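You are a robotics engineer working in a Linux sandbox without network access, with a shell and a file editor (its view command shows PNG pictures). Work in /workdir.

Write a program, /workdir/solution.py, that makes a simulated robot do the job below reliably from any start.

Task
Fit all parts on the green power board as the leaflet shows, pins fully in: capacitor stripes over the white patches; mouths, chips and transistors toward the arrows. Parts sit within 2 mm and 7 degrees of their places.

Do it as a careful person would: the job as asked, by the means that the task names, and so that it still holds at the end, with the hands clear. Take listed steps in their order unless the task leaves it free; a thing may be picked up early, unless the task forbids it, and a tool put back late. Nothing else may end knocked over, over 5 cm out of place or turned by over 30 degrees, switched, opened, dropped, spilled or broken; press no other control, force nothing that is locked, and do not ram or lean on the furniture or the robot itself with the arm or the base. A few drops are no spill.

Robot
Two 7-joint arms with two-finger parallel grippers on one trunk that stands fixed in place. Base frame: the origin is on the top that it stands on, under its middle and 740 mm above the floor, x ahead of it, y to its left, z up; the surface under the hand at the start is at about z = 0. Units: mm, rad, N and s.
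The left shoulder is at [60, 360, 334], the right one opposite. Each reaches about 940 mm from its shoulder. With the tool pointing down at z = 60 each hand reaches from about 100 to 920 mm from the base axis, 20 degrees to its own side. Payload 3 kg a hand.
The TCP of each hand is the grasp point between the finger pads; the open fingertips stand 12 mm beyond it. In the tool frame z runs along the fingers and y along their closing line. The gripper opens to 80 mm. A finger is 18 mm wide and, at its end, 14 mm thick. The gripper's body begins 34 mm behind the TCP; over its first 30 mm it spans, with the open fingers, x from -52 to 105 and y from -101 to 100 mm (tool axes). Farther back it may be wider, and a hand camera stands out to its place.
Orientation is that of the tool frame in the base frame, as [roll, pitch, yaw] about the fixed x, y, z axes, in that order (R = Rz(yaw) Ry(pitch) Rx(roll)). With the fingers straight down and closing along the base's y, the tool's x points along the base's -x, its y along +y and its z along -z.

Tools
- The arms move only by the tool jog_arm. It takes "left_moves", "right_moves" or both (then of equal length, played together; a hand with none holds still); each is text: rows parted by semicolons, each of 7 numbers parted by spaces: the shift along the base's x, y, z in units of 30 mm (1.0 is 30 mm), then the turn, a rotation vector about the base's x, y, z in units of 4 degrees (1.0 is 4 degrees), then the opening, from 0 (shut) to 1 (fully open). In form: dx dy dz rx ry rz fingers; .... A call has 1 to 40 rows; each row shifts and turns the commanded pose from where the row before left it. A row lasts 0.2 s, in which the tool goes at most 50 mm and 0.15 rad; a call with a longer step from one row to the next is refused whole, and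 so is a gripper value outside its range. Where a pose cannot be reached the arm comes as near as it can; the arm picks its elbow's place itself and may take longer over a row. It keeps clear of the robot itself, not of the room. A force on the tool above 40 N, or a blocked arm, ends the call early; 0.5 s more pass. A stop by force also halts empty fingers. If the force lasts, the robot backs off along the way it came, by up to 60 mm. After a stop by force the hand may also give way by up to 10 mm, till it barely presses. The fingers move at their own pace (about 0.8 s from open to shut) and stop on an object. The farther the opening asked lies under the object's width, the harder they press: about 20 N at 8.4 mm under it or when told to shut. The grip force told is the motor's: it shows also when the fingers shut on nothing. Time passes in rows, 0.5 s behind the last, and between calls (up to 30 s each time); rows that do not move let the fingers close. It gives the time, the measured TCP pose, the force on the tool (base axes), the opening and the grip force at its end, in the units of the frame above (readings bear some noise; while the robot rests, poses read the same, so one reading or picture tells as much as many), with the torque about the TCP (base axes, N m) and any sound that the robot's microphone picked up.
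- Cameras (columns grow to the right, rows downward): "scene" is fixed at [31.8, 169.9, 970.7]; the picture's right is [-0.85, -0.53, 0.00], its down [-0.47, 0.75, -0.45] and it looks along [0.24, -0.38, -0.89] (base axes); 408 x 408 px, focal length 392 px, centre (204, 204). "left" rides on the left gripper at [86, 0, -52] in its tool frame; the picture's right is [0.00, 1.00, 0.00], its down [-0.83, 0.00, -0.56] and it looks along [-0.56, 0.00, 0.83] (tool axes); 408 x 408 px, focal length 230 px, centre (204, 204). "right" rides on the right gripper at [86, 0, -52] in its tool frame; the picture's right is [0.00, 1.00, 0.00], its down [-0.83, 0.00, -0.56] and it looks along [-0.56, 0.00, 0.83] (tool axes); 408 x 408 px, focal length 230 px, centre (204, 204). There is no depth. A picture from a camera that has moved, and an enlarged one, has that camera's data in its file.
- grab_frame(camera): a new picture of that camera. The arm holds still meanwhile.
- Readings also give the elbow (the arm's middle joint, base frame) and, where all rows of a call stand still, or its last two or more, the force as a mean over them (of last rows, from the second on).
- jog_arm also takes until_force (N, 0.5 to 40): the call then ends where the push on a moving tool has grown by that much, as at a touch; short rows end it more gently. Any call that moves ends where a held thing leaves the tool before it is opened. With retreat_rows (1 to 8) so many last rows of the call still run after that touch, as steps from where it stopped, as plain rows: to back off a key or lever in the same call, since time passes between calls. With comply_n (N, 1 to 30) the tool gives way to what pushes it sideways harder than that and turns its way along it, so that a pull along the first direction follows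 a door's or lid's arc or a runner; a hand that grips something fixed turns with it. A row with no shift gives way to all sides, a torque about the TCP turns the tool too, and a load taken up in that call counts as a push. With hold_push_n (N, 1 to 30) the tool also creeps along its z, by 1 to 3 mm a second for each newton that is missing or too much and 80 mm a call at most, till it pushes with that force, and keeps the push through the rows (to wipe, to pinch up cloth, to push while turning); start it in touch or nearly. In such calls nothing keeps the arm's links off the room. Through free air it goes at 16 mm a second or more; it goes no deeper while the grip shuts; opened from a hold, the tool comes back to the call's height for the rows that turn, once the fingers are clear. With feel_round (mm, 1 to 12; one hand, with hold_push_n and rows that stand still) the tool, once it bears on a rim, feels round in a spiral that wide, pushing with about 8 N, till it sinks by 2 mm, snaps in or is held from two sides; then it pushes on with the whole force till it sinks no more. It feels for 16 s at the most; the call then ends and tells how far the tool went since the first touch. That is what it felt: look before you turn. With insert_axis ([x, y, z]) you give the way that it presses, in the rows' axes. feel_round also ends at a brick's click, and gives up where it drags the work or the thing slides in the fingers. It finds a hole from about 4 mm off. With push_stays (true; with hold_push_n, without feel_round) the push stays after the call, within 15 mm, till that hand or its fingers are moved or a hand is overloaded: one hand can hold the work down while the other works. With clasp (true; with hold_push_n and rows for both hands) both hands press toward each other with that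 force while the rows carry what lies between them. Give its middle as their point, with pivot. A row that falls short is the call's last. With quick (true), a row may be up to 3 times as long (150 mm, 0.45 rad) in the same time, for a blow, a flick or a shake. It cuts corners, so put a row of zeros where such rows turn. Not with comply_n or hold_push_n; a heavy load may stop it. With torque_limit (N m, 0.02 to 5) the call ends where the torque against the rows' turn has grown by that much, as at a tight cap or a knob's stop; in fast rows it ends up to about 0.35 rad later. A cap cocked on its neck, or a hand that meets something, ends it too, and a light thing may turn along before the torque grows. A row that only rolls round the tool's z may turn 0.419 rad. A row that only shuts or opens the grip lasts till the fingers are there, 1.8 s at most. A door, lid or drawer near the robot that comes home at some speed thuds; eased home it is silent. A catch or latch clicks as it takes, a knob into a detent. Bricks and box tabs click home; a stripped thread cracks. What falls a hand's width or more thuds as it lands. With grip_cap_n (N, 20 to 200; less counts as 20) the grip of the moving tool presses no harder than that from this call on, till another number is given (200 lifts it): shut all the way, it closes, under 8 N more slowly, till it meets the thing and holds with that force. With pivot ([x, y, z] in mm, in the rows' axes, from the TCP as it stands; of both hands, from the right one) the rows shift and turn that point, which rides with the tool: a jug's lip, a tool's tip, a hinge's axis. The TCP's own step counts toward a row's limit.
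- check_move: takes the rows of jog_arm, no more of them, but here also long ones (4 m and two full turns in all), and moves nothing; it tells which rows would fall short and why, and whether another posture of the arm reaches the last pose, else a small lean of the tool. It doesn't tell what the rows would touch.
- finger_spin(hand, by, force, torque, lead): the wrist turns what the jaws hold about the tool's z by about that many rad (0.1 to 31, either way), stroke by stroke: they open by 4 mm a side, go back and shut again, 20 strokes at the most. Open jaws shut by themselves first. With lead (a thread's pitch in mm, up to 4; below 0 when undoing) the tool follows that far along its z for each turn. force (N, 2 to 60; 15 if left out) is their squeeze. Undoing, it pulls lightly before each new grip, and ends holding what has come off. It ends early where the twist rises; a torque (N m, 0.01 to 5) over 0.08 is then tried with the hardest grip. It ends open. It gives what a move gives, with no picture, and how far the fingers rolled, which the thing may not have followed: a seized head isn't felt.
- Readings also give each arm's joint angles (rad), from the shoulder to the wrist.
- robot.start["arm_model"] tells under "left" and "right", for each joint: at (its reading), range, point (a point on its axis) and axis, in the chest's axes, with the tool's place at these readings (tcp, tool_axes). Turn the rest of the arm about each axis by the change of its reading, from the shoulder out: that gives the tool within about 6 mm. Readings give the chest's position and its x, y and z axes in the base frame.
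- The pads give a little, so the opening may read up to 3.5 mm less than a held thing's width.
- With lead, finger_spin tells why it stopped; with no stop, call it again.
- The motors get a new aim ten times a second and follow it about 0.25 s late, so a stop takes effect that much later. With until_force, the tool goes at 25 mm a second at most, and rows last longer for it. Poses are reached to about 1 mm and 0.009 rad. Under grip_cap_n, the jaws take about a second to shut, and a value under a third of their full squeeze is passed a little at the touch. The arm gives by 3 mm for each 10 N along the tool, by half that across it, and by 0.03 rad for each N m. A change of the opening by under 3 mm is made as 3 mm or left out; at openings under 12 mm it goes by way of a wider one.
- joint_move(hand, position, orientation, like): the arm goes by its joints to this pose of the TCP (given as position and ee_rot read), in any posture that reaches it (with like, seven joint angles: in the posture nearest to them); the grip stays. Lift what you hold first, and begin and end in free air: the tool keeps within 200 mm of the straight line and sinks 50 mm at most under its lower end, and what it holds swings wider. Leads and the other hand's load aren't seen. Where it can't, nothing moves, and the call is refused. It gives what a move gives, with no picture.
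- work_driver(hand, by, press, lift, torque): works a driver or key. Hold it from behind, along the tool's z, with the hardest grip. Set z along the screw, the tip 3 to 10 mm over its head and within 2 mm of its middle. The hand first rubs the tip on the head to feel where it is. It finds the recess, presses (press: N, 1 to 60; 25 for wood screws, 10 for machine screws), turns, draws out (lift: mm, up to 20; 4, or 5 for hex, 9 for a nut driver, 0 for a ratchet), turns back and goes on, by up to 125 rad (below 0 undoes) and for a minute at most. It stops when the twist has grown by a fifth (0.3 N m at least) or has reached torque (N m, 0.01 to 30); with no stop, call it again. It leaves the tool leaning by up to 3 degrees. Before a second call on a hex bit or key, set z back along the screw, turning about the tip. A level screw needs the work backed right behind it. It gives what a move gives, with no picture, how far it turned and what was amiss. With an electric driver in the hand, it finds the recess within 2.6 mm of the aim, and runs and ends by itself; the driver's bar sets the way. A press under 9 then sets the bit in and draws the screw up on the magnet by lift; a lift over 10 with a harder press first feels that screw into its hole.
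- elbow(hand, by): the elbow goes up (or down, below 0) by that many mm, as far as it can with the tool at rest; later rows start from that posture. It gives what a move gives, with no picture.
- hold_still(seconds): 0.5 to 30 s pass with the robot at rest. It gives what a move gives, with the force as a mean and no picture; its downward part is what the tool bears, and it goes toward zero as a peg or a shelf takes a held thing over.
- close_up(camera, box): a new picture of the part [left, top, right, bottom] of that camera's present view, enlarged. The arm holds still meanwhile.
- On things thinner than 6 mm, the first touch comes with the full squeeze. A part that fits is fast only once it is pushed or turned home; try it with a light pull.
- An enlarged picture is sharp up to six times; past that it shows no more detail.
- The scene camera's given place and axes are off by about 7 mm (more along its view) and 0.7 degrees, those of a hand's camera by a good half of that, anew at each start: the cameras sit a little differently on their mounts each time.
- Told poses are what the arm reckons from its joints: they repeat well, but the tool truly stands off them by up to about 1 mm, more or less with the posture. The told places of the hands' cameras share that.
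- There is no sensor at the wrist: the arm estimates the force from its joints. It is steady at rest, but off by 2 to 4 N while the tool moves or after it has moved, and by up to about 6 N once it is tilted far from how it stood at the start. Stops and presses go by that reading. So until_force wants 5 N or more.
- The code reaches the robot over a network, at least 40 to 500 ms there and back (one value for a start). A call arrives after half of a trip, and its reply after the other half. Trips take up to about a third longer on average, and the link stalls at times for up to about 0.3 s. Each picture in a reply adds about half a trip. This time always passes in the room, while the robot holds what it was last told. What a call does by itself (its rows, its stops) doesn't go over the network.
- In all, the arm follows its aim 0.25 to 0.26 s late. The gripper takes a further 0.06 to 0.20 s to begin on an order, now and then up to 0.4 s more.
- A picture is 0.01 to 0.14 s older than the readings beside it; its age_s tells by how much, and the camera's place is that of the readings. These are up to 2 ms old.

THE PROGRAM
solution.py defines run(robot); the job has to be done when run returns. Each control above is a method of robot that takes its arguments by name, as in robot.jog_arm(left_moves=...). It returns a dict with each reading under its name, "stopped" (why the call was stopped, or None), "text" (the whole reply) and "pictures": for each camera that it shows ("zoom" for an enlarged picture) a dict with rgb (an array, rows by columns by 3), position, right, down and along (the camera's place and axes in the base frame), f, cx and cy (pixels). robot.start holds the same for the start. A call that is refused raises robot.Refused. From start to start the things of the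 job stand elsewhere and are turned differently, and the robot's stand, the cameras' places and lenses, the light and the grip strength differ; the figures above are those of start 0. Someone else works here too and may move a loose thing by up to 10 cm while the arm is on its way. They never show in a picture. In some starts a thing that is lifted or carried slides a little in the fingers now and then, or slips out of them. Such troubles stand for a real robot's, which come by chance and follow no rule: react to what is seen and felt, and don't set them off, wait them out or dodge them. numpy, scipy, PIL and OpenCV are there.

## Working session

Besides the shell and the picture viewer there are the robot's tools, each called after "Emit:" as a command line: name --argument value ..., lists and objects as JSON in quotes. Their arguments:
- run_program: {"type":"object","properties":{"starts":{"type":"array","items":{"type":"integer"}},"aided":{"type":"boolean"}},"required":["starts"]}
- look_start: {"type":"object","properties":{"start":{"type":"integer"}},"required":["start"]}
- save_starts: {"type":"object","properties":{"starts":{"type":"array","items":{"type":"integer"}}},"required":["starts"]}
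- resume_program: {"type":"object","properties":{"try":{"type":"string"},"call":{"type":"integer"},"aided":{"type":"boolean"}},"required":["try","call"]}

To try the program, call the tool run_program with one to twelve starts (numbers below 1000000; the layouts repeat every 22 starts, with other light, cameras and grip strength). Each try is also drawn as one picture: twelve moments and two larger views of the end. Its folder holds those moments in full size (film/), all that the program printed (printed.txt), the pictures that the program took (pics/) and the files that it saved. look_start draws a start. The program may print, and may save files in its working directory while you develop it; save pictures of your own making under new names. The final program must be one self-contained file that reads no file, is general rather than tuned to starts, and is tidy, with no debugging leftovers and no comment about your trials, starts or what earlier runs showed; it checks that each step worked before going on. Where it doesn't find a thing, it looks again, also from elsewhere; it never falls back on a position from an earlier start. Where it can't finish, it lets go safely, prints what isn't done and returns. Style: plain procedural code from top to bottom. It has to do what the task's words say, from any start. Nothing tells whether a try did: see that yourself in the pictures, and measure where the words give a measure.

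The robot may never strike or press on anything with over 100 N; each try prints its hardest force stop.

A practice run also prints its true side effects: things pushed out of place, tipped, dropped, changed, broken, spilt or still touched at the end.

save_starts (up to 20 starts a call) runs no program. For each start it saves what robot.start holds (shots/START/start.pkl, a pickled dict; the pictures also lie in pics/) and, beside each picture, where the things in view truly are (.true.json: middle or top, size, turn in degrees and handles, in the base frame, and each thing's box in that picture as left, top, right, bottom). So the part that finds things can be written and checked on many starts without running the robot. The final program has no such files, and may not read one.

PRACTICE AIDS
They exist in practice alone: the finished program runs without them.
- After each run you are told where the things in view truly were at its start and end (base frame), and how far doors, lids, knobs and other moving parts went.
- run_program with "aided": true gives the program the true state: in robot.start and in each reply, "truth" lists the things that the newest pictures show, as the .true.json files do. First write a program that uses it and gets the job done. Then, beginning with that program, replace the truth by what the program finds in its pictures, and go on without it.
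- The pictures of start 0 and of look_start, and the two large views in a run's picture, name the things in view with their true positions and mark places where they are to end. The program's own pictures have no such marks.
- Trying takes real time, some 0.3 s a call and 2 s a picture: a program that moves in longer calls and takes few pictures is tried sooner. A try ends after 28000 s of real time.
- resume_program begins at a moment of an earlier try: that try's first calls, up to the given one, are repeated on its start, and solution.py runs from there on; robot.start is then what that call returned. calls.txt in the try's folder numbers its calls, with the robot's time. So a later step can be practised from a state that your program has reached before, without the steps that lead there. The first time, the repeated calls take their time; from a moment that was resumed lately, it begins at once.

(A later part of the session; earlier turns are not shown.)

```bash
cd /workdir && ls && wc -c src/*.py && cat build.sh && cat src/p0_head.py src/p2_arm.py
```

```text
build.sh
dev
pics
runs
shots
solution.py
src
src_old1
src_old2
src_old3
src_old4
start0
v
  2357 src/p0_head.py
  3100 src/p1_data.py
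  8793 src/p1b_models.py
  4550 src/p2_arm.py
 13769 src/p3_world.py
 11128 src/p4_cam.py
 15223 src/p5_fit.py
  9229 src/p6_survey.py
 17534 src/p7_plan.py
 22333 src/p8_act.py
108016 total
#!/bin/bash
cd /workdir; cat src/p0_head.py src/p1_data.py src/p1b_models.py src/p[2-8]*.py "$@" > solution.py
"""Fits the 19 parts of the power board, in the order of the leaflet.

Each part is found by fitting its 3-D model to pictures of the hand cameras. A part that lies on its
side is taken by its foot and handed to the other hand, which holds it from the top. The held part
is measured with both cameras, set into its holes by touch, and looked at again.

Units are mm and degrees; poses are 4 x 4 matrices. A part's frame has its origin in the middle of
its underside, z up, and its front (stripe, mouths, chips, transistor) toward -y. The board's frame
has x along the rows of holes and y toward the leaflet.
"""
import itertools

import cv2
import numpy as np
from scipy import ndimage
from scipy.optimize import least_squares
from scipy.spatial import ConvexHull
from scipy.spatial.transform import Rotation

HANDS = ("left", "right")
OTHER = {"left": "right", "right": "left"}
S = {}  # the state of this run: the robot, its last reading, and all that has been seen so far


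# ---------------------------------------------------------------- poses

def shift(x, y, z):
    T = np.eye(4)
    T[:3, 3] = x, y, z
    return T


def twist(vector, offset=(0, 0, 0)):
    """The pose with this rotation vector (rad) and this offset."""
    T = shift(*offset)
    T[:3, :3] = cv2.Rodrigues(np.asarray(vector, float))[0]
    return T


def turn(axis, degrees):
    return twist(np.eye(3)["xyz".index(axis)] * np.radians(degrees))


def inverse(T):
    out = np.eye(4)
    out[:3, :3] = T[:3, :3].T
    out[:3, 3] = -T[:3, :3].T @ T[:3, 3]
    return out


def carry(T, points):
    return np.asarray(points, float) @ T[:3, :3].T + T[:3, 3]


def placed(T, point):
    """The pose with the orientation of T and its origin at the point."""
    out = T.copy()
    out[:3, 3] = point
    return out


def unit(v):
    return v / np.maximum(np.linalg.norm(v, axis=-1, keepdims=True), 1e-9)


def difference(A, B):
    """Shift and rotation vector (rad), in base axes, that lead from pose A to pose B."""
    return np.r_[B[:3, 3] - A[:3, 3], Rotation.from_matrix(B[:3, :3] @ A[:3, :3].T).as_rotvec()]


def apart(A, B):
    """Distance and angle between two poses."""
    d = difference(A, B)
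    return np.linalg.norm(d[:3]), np.degrees(np.linalg.norm(d[3:]))


def angle(a, b):
    return np.degrees(np.arccos(np.clip(np.dot(a, b), -1, 1)))


DOWN = turn("y", 180)


# ---------------------------------------------------------------- the arms

def read_arm_model():
    start = S["robot"].start
    chest = shift(*start["chest position"])
    chest[:3, :3] = np.array(start["chest axes"]).T
    S["arms"] = {}
    for hand in HANDS:
        m = start["arm_model"][hand]
        tool = shift(*m["tcp"])
        tool[:3, :3] = Rotation.from_matrix(np.array(m["tool_axes"]).T).as_matrix()
        S["arms"][hand] = dict(at=np.array(m["at"]), range=np.array(m["range"]), tool=chest @ tool,
                               point=carry(chest, m["point"]), axis=unit(np.array(m["axis"]) @ chest[:3, :3].T))


def forward(hand, q):
    """Tool pose at these joint angles, and a point and the axis of each joint."""
    m = S["arms"][hand]
    R, p = np.eye(3), np.zeros(3)
    points, axes = np.empty((7, 3)), np.empty((7, 3))
    for i, step in enumerate(Rotation.from_rotvec(m["axis"] * (q - m["at"])[:, None]).as_matrix()):
        points[i], axes[i] = R @ m["point"][i] + p, R @ m["axis"][i]
        R = R @ step
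        p = points[i] - R @ m["point"][i]
    T = shift(*p)
    T[:3, :3] = R
    return T @ m["tool"], points, axes


def posture(hand, T, near=None):
    """Joint angles for a tool pose, with the elbow up and some way from the joints' ends, or None."""
    m = S["arms"][hand]
    low, high = m["range"][:, 0] + JOINT_MARGIN, m["range"][:, 1] - JOINT_MARGIN
    wrist = T[:3, 3] - 207 * T[:3, 2] - m["point"][0]
    if not 150 < np.linalg.norm(wrist) < 800:
        return None
    if near is None:
        q = np.array([np.arctan2(wrist[1], wrist[0]) * m["axis"][0, 2], 0.2, 0, 2.0, 0, 1.0, 0])
        q[6] = difference(forward(hand, q)[0], T)[3:] @ forward(hand, q)[2][6]
    else:
        q = np.array(near, float)
        low, high = np.minimum(low, q - 0.01), np.maximum(high, q + 0.01)
    for _ in range(40):
        now, points, axes = forward(hand, q)
        error = difference(now, T) / [300, 300, 300, 1, 1, 1]
        if np.abs(error).max() < 0.001:
            q[6] = (q[6] - low[6]) % (2 * np.pi) + low[6]
            return q if q[6] < high[6] else None
        J = np.r_[np.cross(axes, now[:3, 3] - points).T / 300, axes.T]
        J[:, :6] *= (q[:6] > low[:6]) & (q[:6] < high[:6]) | ((J.T @ error)[:6] * (low + high - 2 * q)[:6] > 0)
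        back = J.T @ np.linalg.inv(J @ J.T + 0.001 * np.eye(6))
        step = back @ error + (np.eye(7) - back @ J)[:, 2] * -q[2] * min(0.5, 5 * np.abs(error).max())
        q += step / max(1, 2 * np.abs(step).max())
        q[:6] = np.clip(q[:6], low[:6], high[:6])
    return None


def command(name, **arguments):
    """Calls the robot, keeps its reading, and notes where a part has left the fingers."""
    before = {hand: tool(hand)[:3, 3] for hand in HANDS}
    reply = getattr(S["robot"], name)(**arguments)
    if "left_position" in reply:
        S["reading"] = reply
        for hand in HANDS:
            if S["held"][hand] and gap(hand) < 0.6:
                S["held"][hand], S["lost at"] = None, [tool(hand)[:3, 3], before[hand]]
    return reply


def tool(hand):
    T = shift(*S["reading"][hand + "_position"])
    T[:3, :3] = Rotation.from_euler("xyz", S["reading"][hand + "_ee_rot"]).as_matrix()
    return T


def joints(hand):
    return np.array(S["reading"][hand + "_joint angles"])


def gap(hand):
    return S["reading"][hand + "_finger_gap"]


def row(move, opening):
    """A row of jog_arm for a shift and rotation vector."""
    return " ".join("%.5f" % x for x in (*move[:3] / 30, *np.degrees(move[3:]) / 4, min(opening / 80, 1)))


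def rows_through(hand, poses, step):
    """Rows of jog_arm that lead from the commanded pose through these poses."""
    rows, last = [], S["aim"][hand]
    for T in poses:
        d = difference(last, T)
        n = int(np.ceil(max(np.linalg.norm(d[:3]) / step, np.linalg.norm(d[3:]) / 0.14, 1e-6)))
        rows += [row(d / n, S["opening"][hand])] * n
        last = T
    return rows


def follow(hand, poses, step=42.0, **options):
    """Moves through the poses; tells whether the hand got to the last without a stop."""
    rows = rows_through(hand, poses, step)
    for i in range(0, len(rows), 40):
        reply = command("jog_arm", **{hand + "_moves": ";".join(rows[i:i + 40])}, **options)
        if reply["stopped"]:
            S["aim"][hand] = tool(hand)
            return False
    S["aim"][hand] = poses[-1]
    distance, turned = apart(tool(hand), poses[-1])
    if distance > 5 or turned > 2:
        S["aim"][hand] = tool(hand)
        return False
    return True
```

```bash
cd /workdir && cat src/p3_world.py
```

```text
# ---------------------------------------------------------------- keeping clear of things

def box_skin(box, spacing):
    """Points on the faces of a box."""
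    axes = [np.linspace(box[i], box[i + 1], int(np.ceil((box[i + 1] - box[i]) / spacing)) + 1) for i in (0, 2, 4)]
    points = np.stack(np.meshgrid(*axes, indexing="ij"), -1).reshape(-1, 3)
    return points[((points == box[0::2]) | (points == box[1::2])).any(1)]


FINGER_SKIN = np.vstack([box_skin(b, 4.6) for b in FINGER])
PALM_SKIN = np.vstack([box_skin(np.add(b, [-2, 2, -2, 2, -1, 1]), 12) for b in PALM])
BALL = unit(np.array([p for p in itertools.product((-1, 0, 1), repeat=3) if any(p)], float))


def finger_skin(opening):
    one = FINGER_SKIN + [0, opening / 2, 0]
    return np.vstack([one, one * [1, -1, 1]])


def finger_boxes(least, most):
    """The boxes that both fingers sweep between two openings."""
    one = np.array(FINGER) + [0, 0, least / 2, most / 2, 0, 0]
    return np.vstack([one, one[:, [0, 1, 3, 2, 4, 5]] * [1, 1, -1, -1, 1, 1]])


def place_pose(number):
    _, x, y, degrees = PLACES[number]
    return shift(x, y, BOARD_TOP) @ turn("z", degrees)


def map_cells(points):
    cells = np.rint(carry(inverse(S["board"]), points)[..., :2] - MAP_CORNER).astype(int)
    return np.clip(cells[..., 0], 0, MAP_SIZE[0] - 1), np.clip(cells[..., 1], 0, MAP_SIZE[1] - 1)


def map_furniture():
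    """Heights of the bench and of what stands fixed on it, on a 1 mm grid."""
    H = np.zeros(MAP_SIZE, np.float32)
    x0, y0 = MAP_CORNER
    for left, right in LEAFLETS:
        H[left - x0:right - x0, 245 - y0:] = np.minimum(1.75 * np.arange(MAP_SIZE[1] - 245 + y0), 265) + 2
    for left, right, near, far, height in FURNITURE:
        H[left - x0:right - x0 + 1, near - y0:far - y0 + 1] = height
    for (x, y, degrees), (*box, height) in itertools.product(BINS, BIN):
        corners = carry(shift(x - x0, y - y0, 0) @ turn("z", degrees), [(a, b, 0) for a in box[:2] for b in box[2:]])
        cv2.fillConvexPoly(H, cv2.convexHull(np.rint(corners[:, 1::-1]).astype(np.int32)), height)
    feet = [(*MAST, 2000)] + [(*S["arms"][hand]["point"][0, :2], 75, 140) for hand in HANDS]
    for x, y, radius, height in feet:
        i, j = map_cells([x, y, 0])
        cv2.circle(H, (int(j), int(i)), radius, height, -1)
    S["furniture"] = H
    S["foam"] = np.zeros(MAP_SIZE, np.uint8)
    S["clutter"] = (H == 0).astype(np.uint8) * TALLEST  # what hasn't been seen bare counts as covered


def grown(H, radius):
    size = 2 * radius + 1
    shape = cv2.MORPH_ELLIPSE if radius < 10 else cv2.MORPH_RECT
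    return cv2.dilate(H, cv2.getStructuringElement(shape, (size, size)))


def draw_part(H, kind, pose):
    for solid in MODELS[kind]["solids"]:
        corners = carry(pose, solid)
        i, j = map_cells(corners)
        i0, j0 = i.min(), j.min()
        patch = H[i0:i.max() + 1, j0:j.max() + 1]
        outline = cv2.convexHull(np.c_[j - j0, i - i0].astype(np.int32))
        np.maximum(patch, cv2.fillConvexPoly(np.zeros_like(patch), outline, float(corners[:, 2].max())), out=patch)


def map_heights():
    """Brings the height maps up to date: as they are, and grown by some safety margins."""
    known = np.zeros(MAP_SIZE, np.float32)
    for fit in S["seen"]:
        draw_part(known, fit["kind"], shift(0, 0, 4) @ fit["pose"])
    known, ground = grown(known, 10), FOAM_TOP * S["foam"]
    fixed = np.maximum(S["furniture"], ground)
    for number in S["fitted"]:
        draw_part(fixed, PLACES[number][0], S["board"] @ place_pose(number))
    H = np.maximum(fixed, np.where((S["clutter"] == TALLEST) & (known > 0), known, ground + S["clutter"]))
    S["heights"] = {radius: grown(H, radius) for radius in (0, 1, 3, 6, 20)}
    S["heights"]["fixed"] = grown(fixed, 2)


def headroom(points, margin):
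    """How far the lowest of these points is over whatever lies within the margin around it."""
    return (points[:, 2] - (S["heights"][margin][map_cells(points)] if "heights" in S else 195)).min()


def hand_room(T, opening, margin):
    """How far the hand is over what lies under it, with this margin round the fingers."""
    return min(headroom(carry(T, finger_skin(opening)), margin),
               headroom(carry(T, PALM_SKIN), margin if margin == "fixed" else 3))


def foot_room(T):
    """How far a hand at this pose is from where the robot would stop it before the foot of either arm."""
    balls = carry(T, HAND_BALLS[:, :3])[:, None] - [S["arms"][hand]["point"][0] * [1, 1, 0] for hand in HANDS]
    foot = np.linalg.norm(balls - [3, 0, 80], axis=2) - 90
    column = np.linalg.norm(balls - np.clip(balls, [0, 0, 120], [0, 0, 334]), axis=2) - 47
    return (np.minimum(foot, column) - HAND_BALLS[:, 3:]).min()


def arm_balls(T, points, axes):
    """The arm as a chain of balls, in the order of ARM_RADII."""
    shoulder, elbow, wrist = points[1], points[3], points[5]
    return np.array([shoulder - [0, 0, 250], shoulder - [0, 0, 165], shoulder - [0, 0, 80],
                     shoulder - 70 * axes[1], shoulder + 70 * axes[1], *np.linspace(shoulder, points[2], 4)[:3],
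                     elbow - 55 * axes[3], elbow + 55 * axes[3], *np.linspace(elbow, wrist, 5)[1:4],
                     wrist - 45 * axes[5], wrist + 45 * axes[5],
                     *carry(T, [(0, 0, -215), (0, 0, -140), (0, -65, -70), (0, 0, -70), (0, 65, -70), (90, 0, -65), (0, 0, -15)])])


def ball_gaps(one, two):
    return np.linalg.norm(one[:, None] - two, axis=2) - ARM_RADII[:, None] - ARM_RADII


def arm_room(hand, q, other=None):
    """The arm's least distance from its own foot and, at the given joint angles, the other arm; -1 if it meets the room."""
    T, points, axes = forward(hand, q)
    middles = arm_balls(T, points, axes)
    if headroom((middles[8:17, None] + ARM_RADII[8:17, None, None] * BALL).reshape(-1, 3), 6) < 5:
        return -1
    room = min(ball_gaps(middles, middles)[13:, :6].min(), foot_room(T) - 1)
    return room if other is None else min(room, ball_gaps(middles, arm_balls(*forward(OTHER[hand], other))).min())


def hand_is_clear(hand, T, margin):
    """Whether the hand, with room for a part if it holds one, keeps this margin."""
    skin = [PALM_SKIN[::2], finger_skin(S["opening"][hand])[::5]]
    if S["held"][hand]:
        skin.append(BALL * 26 + [0, 0, 14])
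    return headroom(carry(T, np.vstack(skin)), margin) > margin


def strain(hand, q):
    """A cost for a posture: 0 where the arm is at ease."""
    ends = S["arms"][hand]["range"]
    room = np.minimum(q - ends[:, 0], ends[:, 1] - q)
    return 4 * np.maximum(0.3 - room, 0).sum() + 2 * max(1.3 - q[3], 0) + 2 * max(abs(q[2]) - 0.3, 0)


def effort(hand, poses, other=TUCKED):
    """What the worst of these poses costs the arm, or None if it does not get to all of them."""
    if min(map(foot_room, poses)) < ARM_MARGIN:
        return None
    q, worst = None, 0
    for T in poses:
        q, last = posture(hand, T, q), q
        if q is None or last is not None and np.abs(q - last).max() > 1:
            return None
        room = arm_room(hand, q, other)
        if room < ARM_MARGIN:
            return None
        worst = max(worst, strain(hand, q) + max(45 - room, 0) / 20)
    return worst


# ---------------------------------------------------------------- getting about

def back(T, distance):
    return T @ shift(0, 0, -distance)


def line(A, B, spacing=15):
    """Poses on the straight way from A to B."""
    d = difference(A, B)
    n = int(max(np.linalg.norm(d[:3]), 150 * np.linalg.norm(d[3:])) / spacing) + 1
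    return [placed(twist(d[3:] * k) @ A, A[:3, 3] + d[:3] * k) for k in np.arange(1, n + 1) / n]


def swing_is_clear(hand, start, end, least):
    """Whether the arm can go straight from one set of joint angles to the other, keeping this much room."""
    way = np.linspace(start, end, int(np.abs((end - start) * [1, 1, 1, 1, 0.7, 0.7, 0.5]).max() / 0.05) + 2)
    return (all(hand_is_clear(hand, forward(hand, q)[0], 20) for q in (*way[::-5], *way))
            and all(arm_room(hand, q, joints(OTHER[hand])) > least for q in (*way[::-6], *way[1::2])))


def route(hand, start, end):
    """Postures through which the arm can swing from one to the other, or None."""
    least = np.clip(min(arm_room(hand, q, joints(OTHER[hand])) for q in (start, end)) - 3, 0, 30)
    if swing_is_clear(hand, start, end, least):
        return [end]
    chance, trees, ends = np.random.default_rng(0), ([[start]], [[end]]), S["arms"][hand]["range"]
    for attempt in range(150):
        via = start + (end - start) * (0.5 + (chance.random(7) - 0.5) * min(attempt / 10, 1))
        via[1:6] += (TUCKED - via)[1:6] * chance.random() * min(0.15 + attempt / 20, 1)
        via[[1, 3, 5]] += chance.normal(0, 1, 3) * min(attempt / 80, 0.5)
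        via = np.clip(via, ends[:, 0] + 0.15, ends[:, 1] - 0.15)
        if max(arm_balls(*forward(hand, via))[:, 2]) > 800 or not swing_is_clear(hand, via, via, least):
            continue
        ways = [next((way for way in tree if swing_is_clear(hand, way[-1], via, least)), None) for tree in trees]
        if all(ways):
            return ways[0][1:] + [via] + ways[1][::-1]
        for tree, way in zip(trees, ways):
            if way and len(tree) < 5 and attempt > 15:
                tree.append(way + [via])
    return None


def hops(hand, start, end):
    """Postures on the straight way between which the tool neither sags nor bulges much."""
    spots = np.array([forward(hand, q)[0][:3, 3] for q in np.linspace(start, end, 9)])
    bulge = np.linalg.norm(spots - np.linspace(spots[0], spots[-1], 9), axis=1).max()
    if bulge < 140 and spots[:, 2].min() > spots[[0, -1], 2].min() - 30 and np.abs(end - start).max() < 2.6:
        return [end]
    return hops(hand, start, (start + end) / 2) + hops(hand, (start + end) / 2, end)


def swing(hand, end):
    """Moves the joints to these angles; tells whether the arm got there."""
    for q in hops(hand, joints(hand), end):
        T = forward(hand, q)[0]
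        try:
            reply = command("joint_move", hand=hand, position=T[:3, 3].tolist(), like=q.tolist(),
                            orientation=Rotation.from_matrix(T[:3, :3]).as_euler("xyz").tolist())
            arrived = not reply["stopped"] and apart(tool(hand), T)[0] < 5
            S["aim"][hand] = T if arrived else tool(hand)
        except S["robot"].Refused:
            steps = np.linspace(joints(hand), q, int(np.abs(q - joints(hand)).max() / 0.08) + 2)[1:]
            arrived = follow(hand, [forward(hand, between)[0] for between in steps])
        if not arrived or np.abs(joints(hand) - q).max() > 0.7:
            return False
    return True


def gateways(hand, T, q):
    """Poses in free air from which the hand can come straight to this one, with their postures, the best first."""
    opening, found = S["opening"][hand], []
    least_room, least_foot = min(hand_room(T, opening, 1), 1) - 1, min(foot_room(T), ARM_MARGIN + 1) - 1
    ways = [(0, 0, 1), -T[:3, 2]] + [(x, y, 0.6) for x, y in arc(0.8, start=0, step=45, end=315)]
    for distance, (index, way) in itertools.product((0, 30, 60, 100, 150, 220), enumerate(ways)):
        gate = shift(*np.multiply(way, distance)) @ T
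        if index and not distance or any(distance == d for _, d, _, _ in found) and index > 1:
            continue
        if not (hand_is_clear(hand, shift(0, 0, -15) @ gate, 20)
                and all(foot_room(P) > least_foot and hand_room(P, opening, 1) > least_room for P in line(T, gate))):
            continue
        angles = posture(hand, gate, q) if distance else q
        room = -1 if angles is None or np.abs(angles - q).max() > 1 else arm_room(hand, angles, joints(OTHER[hand]))
        if room > ARM_MARGIN:
            found.append((distance + 40 * (index > 1) + 8 * max(28 - room, 0), distance, gate, angles))
        if sum(cost < distance + 1 for cost, *_ in found) > 2:
            break
    return [(gate, angles) for _, _, gate, angles in sorted(found, key=lambda item: item[0])]


def travel(hand, T, goal=None):
    """Takes the hand through free air to a pose; tells whether it got there."""
    goal, held = posture(hand, T) if goal is None else goal, S["held"][hand]
    if goal is None or arm_room(hand, goal, joints(OTHER[hand])) < ARM_MARGIN:
        return False
    if np.abs(goal - joints(hand)).max() < 0.5 and all(hand_is_clear(hand, P, 6) for P in line(S["aim"][hand], T)):
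        if follow(hand, [T]):
            return True
    entries = gateways(hand, T, goal)
    for rank in (0, 1, 2):
        exits = gateways(hand, S["aim"][hand], joints(hand))
        if not (exits and entries) or S["held"][hand] != held:
            break
        (way_out, first), (way_in, last) = exits[min(rank, len(exits) - 1)], entries[min(rank, len(entries) - 1)]
        way = route(hand, first, last)
        if way and apart(way_out, S["aim"][hand])[0] > 1:
            way = follow(hand, [way_out], step=30) and way
            if way and np.abs(joints(hand) - first).max() > 0.15:
                way = route(hand, joints(hand), last)
        if way and all(swing(hand, q) for q in way):
            return apart(way_in, T)[0] < 1 or follow(hand, [T], step=30)
    return False


def park(hand):
    """Folds the arm over its own shoulder, out of the other one's way."""
    T = forward(hand, TUCKED)[0]
    if apart(S["aim"][hand], T)[0] < 1 or travel(hand, T, TUCKED):
        return True
    toward = T[:3, 3] + [170, 0, -100] - tool(hand)[:3, 3]
    follow(hand, [shift(0, 0, 50) @ tool(hand), shift(*unit(toward) * 80 + [0, 0, 50]) @ tool(hand)], step=15, until_force=15)
    return travel(hand, T, TUCKED)


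def work_with(hand):
    if not park(OTHER[hand]) and park(hand):
        park(OTHER[hand])
    S["working"] = hand
```

```bash
cd /workdir && cat src/p7_plan.py
```

```text
# ---------------------------------------------------------------- choosing grips
# A grip is a dict: the tool's pose in the part's frame, the part's width there, and a cost.

STANDOFF = 45  # from here the hand looks at a part before it closes in
APPROACH = 110  # from here it comes straight at the other hand
HOVER = 44  # a part's height over its place, clear of all that is fitted
SPARE = 9  # how much wider than a part the fingers are while it changes hands
RELEASE = 5  # how much they open over the board


def pad_contact(kind, pose):
    """The grip with this tool pose, centred on the part, or None if the pads would not hold there."""
    skin = MODELS[kind]["skin"]
    x, y, z = carry(inverse(pose), skin[:, :3]).T
    passed = (np.abs(x) < 9.8) & (z < 12.5)
    if passed.sum() < 20:
        return None
    low, high = y[passed].min(), y[passed].max()
    facing, pad = skin[:, 3:6] @ pose[:3, 1], (np.abs(x) < 9) & (z < 12) & (z > -8)
    flat = np.c_[skin[:, :3] @ np.cross(pose[:3, 1], [0, 0, 1]), skin[:, 2]]
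    patches = [flat[pad & (y > high - 1.4) & (facing > 0.9)], flat[pad & (y < low + 1.4) & (facing < -0.9)]]
    if min(map(len, patches)) < 8:
        return None
    first, last = np.maximum(*(p.min(0) for p in patches)) - 0.5, np.minimum(*(p.max(0) for p in patches)) + 0.5
    across, upward = last - first
    if across < 4 or upward < 5 or kind in ROUND and min(-first[0], last[0]) < 3:
        return None
    cost = max(7 - across, 0) / 4 + max(16 - across, 0) / 40 + max(13 - upward, 0) / 10
    return dict(pose=pose @ shift(0, (low + high) / 2, 0), width=high - low, cost=cost)


def grip_poses(kind, slants, levels):
    """Tool poses that come at the part's axis at these slants from its top, and at these levels."""
    for closing, slant, level in itertools.product(range(0, 360, 15 if kind in ROUND else 90), slants, levels):
        yield turn("z", closing) @ shift(0, 0, level) @ turn("y", slant) @ DOWN @ shift(0, 0, -6), slant


def seat_effort(hand, number, grip):
    """What it costs to set a part into its place with this grip, or None if that can't be done."""
    seat = S["board"] @ place_pose(number) @ grip["pose"]
    if seat[2, 2] > -0.8 or hand_room(seat, grip["width"] + RELEASE, 1) < 1.2:
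        return None
    work = effort(hand, [seat, shift(0, 0, HOVER) @ seat])
    return None if work is None else work + 0.5 * (hand_room(seat, grip["width"] + RELEASE, 3) < 1.2)


def seating_grips(number):
    """The grips from the top with which either hand can set a part into its place, the best first."""
    kind, found = PLACES[number][0], []
    for pose, slant in grip_poses(kind, (0, -12, 12, -24, 24), np.arange(9, 2 * MODELS[kind]["middle"][2], 2.5)):
        grip = pad_contact(kind, pose)
        for hand in HANDS if grip else ():
            work = seat_effort(hand, number, grip)
            if work is not None:
                found.append(dict(grip, hand=hand, use="seat", cost=grip["cost"] + work + abs(slant) / 25))
    return sorted(found, key=lambda grip: grip["cost"])


def lifted(T):
    """Where a part is taken from this pose: mostly up, and somewhat back along the fingers."""
    return shift(0, 0, 25) @ back(T, 25)


def pick_cost(hand, pose, grip):
    """The grip with its opening and its cost for taking up a part that lies at this pose, or None."""
    T = pose @ grip["pose"]
    lean = angle(T[:3, 2], [0, 0, -1])
    for spare, margin, extra in ((10, 3, 0), (7, 3, 0.2), (6, 1, 0.6), (4, 1, 1.2)) if lean < 52 else ():
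        if all(hand_room(back(T, d), grip["width"] + spare, margin) > 0.9 for d in (0, 12, 25, STANDOFF)):
            work = effort(hand, [T, back(T, STANDOFF), lifted(T)])
            if work is None:
                return None
            return dict(grip, hand=hand, opening=grip["width"] + spare, cost=grip["cost"] + work + extra + (lean / 35) ** 2)
    return None


def picking_grips(kind, pose):
    """All grips with which either hand can take up a part as it lies, the best first."""
    height, found = 2 * MODELS[kind]["middle"][2], []
    slants = [sign * slant for slant in (15, 30, 45, 60, 75, 90, 100, 110, 120, 135, 160) for sign in (1, -1)] + [0, 180]
    for grip_pose, slant in grip_poses(kind, slants, (-2.5, 0, height / 2, height - 8, height)):
        T = pose @ grip_pose
        if T[2, 2] > -0.62:
            continue
        width = (pad_contact(kind, grip_pose) or {"width": None})["width"]
        for margin in (3, 1) if width else ():
            short = 1.2 - min(headroom(carry(T, finger_skin(width + spare)), margin) for spare in (0, 5, 10 if margin == 3 else 6))
            grip = short < 9 and pad_contact(kind, back(grip_pose, max(short, 0) / -T[2, 2]))
            options = [pick_cost(hand, pose, grip) for hand in HANDS] if grip else []
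            if any(options):
                found += filter(None, options)
                break
    return sorted(found, key=lambda grip: grip["cost"])


def rough_grips(kind, pose):
    """Grips from any side, which hold a part just well enough to move it out of a tight spot."""
    model, found = MODELS[kind], []
    points = carry(pose, np.vstack([model["skin"][:, :3], model["pins"], model["tips"]]))
    middle = carry(pose, model["middle"])
    for heading, lean, aside in itertools.product(range(0, 360, 10), (0, -15, -25, 15, 30, 42), (0, -7, 7)):
        T = placed(turn("z", heading) @ turn("y", lean) @ DOWN, middle) @ shift(aside, 0, -7)
        along = np.abs(T[:3, 1] @ pose[:3, :3])
        askew = np.degrees(np.arccos(min(1, max(along[2], np.hypot(*along[:2]) if kind in ROUND else along[:2].max()))))
        x, y, z = carry(inverse(T), points).T
        passed = (np.abs(x) < 10) & (z < 13)
        if passed.sum() < 20:
            continue
        low, high = y[passed].min(), y[passed].max()
        T = T @ shift(0, (low + high) / 2, 0)
        short = max(0, 1.2 - min(headroom(carry(T, finger_skin(high - low + spare)), 1) for spare in (0, 6))) / -T[2, 2]
        pad = (np.abs(x) < 9) & (z + short < 10.5)
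        if short < 9 and (pad & (y < low + 1.5)).any() and (pad & (y > high - 1.5)).any():
            cost = 2 + (askew / 22) ** 2 + short / 4 + abs(aside) / 10 + 1.5 * (along[2] > 0.7)
            grip = dict(pose=inverse(pose) @ back(T, short), width=high - low, cost=cost, rough=True)
            found += filter(None, [pick_cost(hand, pose, grip) for hand in HANDS])
    return sorted(found, key=lambda grip: grip["cost"])


def sticks_in_foam(kind, pose):
    tips = carry(pose, MODELS[kind]["tips"])
    low = tips[tips[:, 2] < FOAM_TOP + 1.5]
    return pose[2, 2] > 0.6 and S["foam"][map_cells(low[:, None] + 3 * BALL)].any()


def tilted(T, fulcrum, degrees):
    """The tool's pose tilted sideways over a spot under one of its fingers."""
    side = unit((fulcrum - T[:3, 3]) @ T[:3, 1] * T[:3, 1])
    return twist(np.cross([0, 0, 1], side) * np.radians(degrees), fulcrum) @ shift(*-fulcrum) @ T


def prying_grips(kind, pose):
    """Grips with one fingertip on the foam, over which the hand can tilt and so draw the pins out."""
    points, found = carry(pose, MODELS[kind]["skin"][:, :3]), []
    ahead = np.degrees(np.arctan2(pose[1, 0], pose[0, 0]))
    for heading, slant, side in itertools.product(range(0, 360, 15 if kind in ROUND else 90), (0, -15, 15, 28), (1, -1)):
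        T = placed(turn("z", ahead + heading) @ turn("y", slant) @ DOWN, carry(pose, [0, 0, 10])) @ shift(0, 0, 2)
        T = back(T, (FOAM_TOP + 1.5 - carry(T, finger_skin(0))[:, 2].min()) / -T[2, 2])
        across = carry(inverse(T), points)[:, 1]
        T, width = T @ shift(0, (across.min() + across.max()) / 2, 0), np.ptp(across)
        fulcrum = carry(T, [-9 * np.sign(round(T[2, 0], 1)), side * (width / 2 + 11), 12])
        if not S["foam"][map_cells(fulcrum + 3 * BALL)].all():
            continue
        for hand in HANDS:
            grip = pick_cost(hand, pose, dict(pose=inverse(pose) @ T, width=width, cost=width / 20))
            for degrees in range(30, 14, -3) if grip else ():
                end = tilted(T, fulcrum, degrees)
                if headroom(carry(end, PALM_SKIN), 3) > 5 and effort(hand, [T, end]) is not None:
                    found.append(dict(grip, use="pry", rough=True, fulcrum=fulcrum, degrees=degrees, cost=grip["cost"] - degrees / 8))
                    break
    return found


def box_distance(points, boxes):
    return np.maximum(boxes[:, 0::2] - points[:, None], points[:, None] - boxes[:, 1::2]).max(2).min()


def hands_fit(giving, taking):
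    """Whether two hands can hold one part with these grips, and come and go without touching."""
    for palms in (False, True):
        for still, moving in ((giving, taking), (taking, giving)):
            points = np.vstack([finger_skin(still["width"])] + [PALM_SKIN] * palms)
            boxes = np.vstack([finger_boxes(moving["width"], moving["width"] + SPARE)] + [PALM] * palms) - [0, 0, 0, 0, 40, 0]
            if box_distance(carry(inverse(moving["pose"]) @ still["pose"], points), boxes) < 2:
                return False
    return True


def finger_clash(giving, taking):
    """A quick test that sorts out most pairs of grips: whether the fingertips are in each other's way."""
    tips = [(x, y * (giving["width"] / 2 + 7), z) for x in (-9, 9) for y in (-1, 1) for z in (0, 6, 12)]
    boxes = finger_boxes(taking["width"], taking["width"] + SPARE)
    return box_distance(carry(inverse(taking["pose"]) @ giving["pose"], tips), boxes) < 2


def best_taking(giving, seating, near=None):
    """The best of the seating grips with which the other hand can take a part over, if possible near a given one."""
    for taking in seating if near is None else sorted(seating, key=lambda grip: grip["cost"] + apart(grip["pose"], near)[1] / 40):
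        if taking["hand"] != giving["hand"] and not finger_clash(giving, taking) and hands_fit(giving, taking):
            return taking
    return None


def has_failed(hand, T, failed):
    return any(hand == other and apart(T, at)[0] < 25 and apart(T, at)[1] < 20 for other, at in failed)


def untried(grips, pose, failed, ready):
    """The grips unlike those that have failed, the best first; those that a ready hand has little way to cost less."""
    found = []
    for grip in filter(None, grips):
        T = pose @ grip["pose"]
        if not has_failed(grip["hand"], T, failed):
            detour = 0 if ready is None else min(apart(T, tool(ready))[1] / 50, 0.8) if grip["hand"] == ready else 1
            found.append(dict(grip, cost=grip["cost"] + detour))
    return sorted(found, key=lambda grip: grip["cost"])


def choose_grip(kind, pose, seating, failed, ready=None):
    """The best grip for a loose part. Its "use" is "seat", "hand over", "move", "pry" or "slide"."""
    options = untried(prying_grips(kind, pose), pose, failed, ready) if sticks_in_foam(kind, pose) else []
    if options:
        return options[0]
    options = untried([pick_cost(grip["hand"], pose, grip) for grip in seating], pose, failed, ready)
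    picking = untried(picking_grips(kind, pose), pose, failed, ready)
    options += [dict(grip, use="move", cost=grip["cost"] + 4) for grip in picking[:1]]
    for grip in [grip for grip in picking if grip["pose"][2, 2] > -0.3 and grip["pose"][2, 0] < 0][:40]:
        if not seating or grip["cost"] + 0.5 + seating[0]["cost"] > min(option["cost"] for option in options):
            break
        taking = best_taking(grip, seating)
        if taking:
            options.append(dict(grip, use="hand over", cost=grip["cost"] + taking["cost"] + 0.5))
    options = options or [dict(grip, use="move") for grip in untried(rough_grips(kind, pose), pose, failed, ready)]
    return min(options, key=lambda grip: grip["cost"]) if options else choose_slide(kind, pose, failed)


def choose_slide(kind, pose, failed):
    """For a part that no grip gets at: where shut fingers can press on it, and the way on which they draw it out."""
    H, points = S["heights"][0], carry(pose, MODELS[kind]["skin"][::3, :3])
    middle, ground = carry(pose, MODELS[kind]["middle"]), max(points[:, 2].min(), 0) + 3
    tall, low = (cv2.distanceTransform((H < z).astype(np.uint8), cv2.DIST_L2, 5) for z in (60, ground))
    ways = []
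    for heading, length in itertools.product(range(0, 360, 15), (20, 35, 50, 70)):
        way = carry(turn("z", heading), [length, 0, 0])
        if all(H[map_cells(points + way * k)].max() < ground for k in np.linspace(12 / length, 1, 6)):
            cell = map_cells(middle + way)
            ways.append((length / 400 - min(tall[cell] / 110, 1) - min(low[cell] / 45, 1), way))
    tops = points[points[:, 2] > points[:, 2].max() - 2.5]
    tops = [tops[np.argmin(np.linalg.norm(tops - middle - carry(turn("z", h), [r, 0, 0]), axis=1))]
            for r, h in [(0, 0)] + [(r, h) for r in (7, 12) for h in range(0, 360, 60)]]
    tries = sum(np.linalg.norm(at[:3, 3] - middle) < 35 for _, at in failed)
    for _, way in sorted(ways, key=lambda item: item[0])[tries:][:12]:
        for top, lean, heading in itertools.product(tops, (0, -15, -25, 20, 40), range(0, 360, 15)):
            T = placed(turn("z", heading) @ turn("y", lean) @ DOWN, top) @ shift(-9 * np.sign(lean), 0, -12)
            poses = [back(T, STANDOFF), T, shift(*way / 2) @ T, shift(*way) @ T, lifted(shift(*way) @ T)]
            if all(hand_room(P, 0, 3) > 3.5 for P in poses):
                works = {hand: effort(hand, poses) for hand in HANDS if not has_failed(hand, T, failed)}
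                hands = sorted((hand for hand in works if works[hand] is not None), key=works.get)
                if hands:
                    return dict(pose=inverse(pose) @ T, hand=hands[0], use="slide", way=way, width=0, opening=0, cost=9)
    return None


def free_spots():
    """Spots of the bare mat with room round them, those within easy reach of both arms first."""
    spots = np.array([(x, y, 0.0) for x in range(180, 600, 20) for y in range(-420, 421, 20)])
    spots = spots[S["heights"][20][map_cells(spots[:, None] + np.array([(x, y, 0) for x, y in arc(14, step=45)]))].max(1) < 1]
    tall = cv2.distanceTransform((S["heights"][0] < 60).astype(np.uint8), cv2.DIST_L2, 5)[map_cells(spots)]
    costs, chosen = np.hypot(spots[:, 0] - 400, spots[:, 1]) + 4 * np.maximum(130 - tall, 0), []
    for spot in spots[np.argsort(costs)]:
        if all(np.linalg.norm(spot - other) > 50 for other in chosen):
            chosen.append(spot)
    return chosen[:10]


def rest_spot(hand, kind, grip, seating):
    """A pose of the tool at which it can leave the held part on free ground, to be taken up better from there."""
    model, pose = MODELS[kind], tool(hand) @ inverse(grip["pose"])
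    up, options = -grip["pose"][:3, 2], []
    sides = [unit(up * [1, 1, 0])] if kind in ROUND else [sign * axis for axis in np.eye(3)[:2] for sign in (1, -1)]
    sides = [side for side in (np.eye(3)[2], -np.eye(3)[2], *sides) if side @ up > 0.7] or [up]
    rests_at = [twist(unit(np.cross(pose[:3, :3] @ side, [0, 0, 1])) * np.radians(angle(pose[2, :3], side))) @ pose for side in sides]
    for spot in free_spots():
        for rest, heading in itertools.product(rests_at, range(0, 360, 45)):
            there = placed(turn("z", heading) @ rest, spot) @ shift(*-model["middle"])
            there = shift(0, 0, -carry(there, model["corners"])[:, 2].min()) @ there
            T = there @ grip["pose"]
            short = max(0, 1.5 - hand_room(T, grip["width"] + SPARE, 3))
            T = shift(0, 0, short) @ T
            work = effort(hand, [T, back(T, STANDOFF), shift(0, 0, STANDOFF) @ T]) if short < 10 else None
            if work is not None:
                options.append((work + short / 3 + len(options) / 16, T, there))
        if len(options) > 16:
            break
    options.sort(key=lambda option: option[0])
    for _, T, there in options[:10] if seating else ():
        if (choose_grip(kind, there, seating, []) or {}).get("use") in ("seat", "hand over"):
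            return T, there
    return options[0][1:] if options else None


def meeting(poses):
    """A pose of a part at which each hand can take its pose relative to it (given by hand), or None."""
    a, b = poses["left"][:3, 2], poses["right"][:3, 2]
    across = unit(b - a)
    up = unit(np.cross(np.cross(across, -a - b + 0.01 * poses["left"][:3, 0]), across))
    level = np.eye(4)
    level[:3, :3] = np.cross(across, up), across, up
    spots = carry(S["board"], [(x, y, 150) for x in (-280, -230, -330, -400, 280, 230, 330) for y in (35, 90)])
    best = (np.inf, None)
    for spot in sorted(spots, key=lambda p: np.hypot(p[0] - 400, p[1])):
        for heading, pitch, roll in itertools.product((0, -25, 25), (0, -25), (0, -20, 20)):
            part = placed(turn("z", heading) @ turn("y", pitch) @ turn("x", roll) @ level, spot)
            ways = {hand: [part @ poses[hand], back(part @ poses[hand], APPROACH)] for hand in HANDS}
            cost = (abs(heading) + abs(pitch) + abs(roll)) / 150
            if cost > best[0] or not all(hand_is_clear(hand, T, 20) for hand in HANDS for T in ways[hand]):
                continue
            works = [effort(hand, ways[hand]) for hand in HANDS]
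            if None not in works and cost + max(works) < best[0]:
                left, right = (posture(hand, ways[hand][0]) for hand in HANDS)
                if arm_room("left", posture("left", ways["left"][1], left), right) > 25:
                    best = (cost + max(works), part)
        if best[0] < 0.5:
            break
    return best[1]
```

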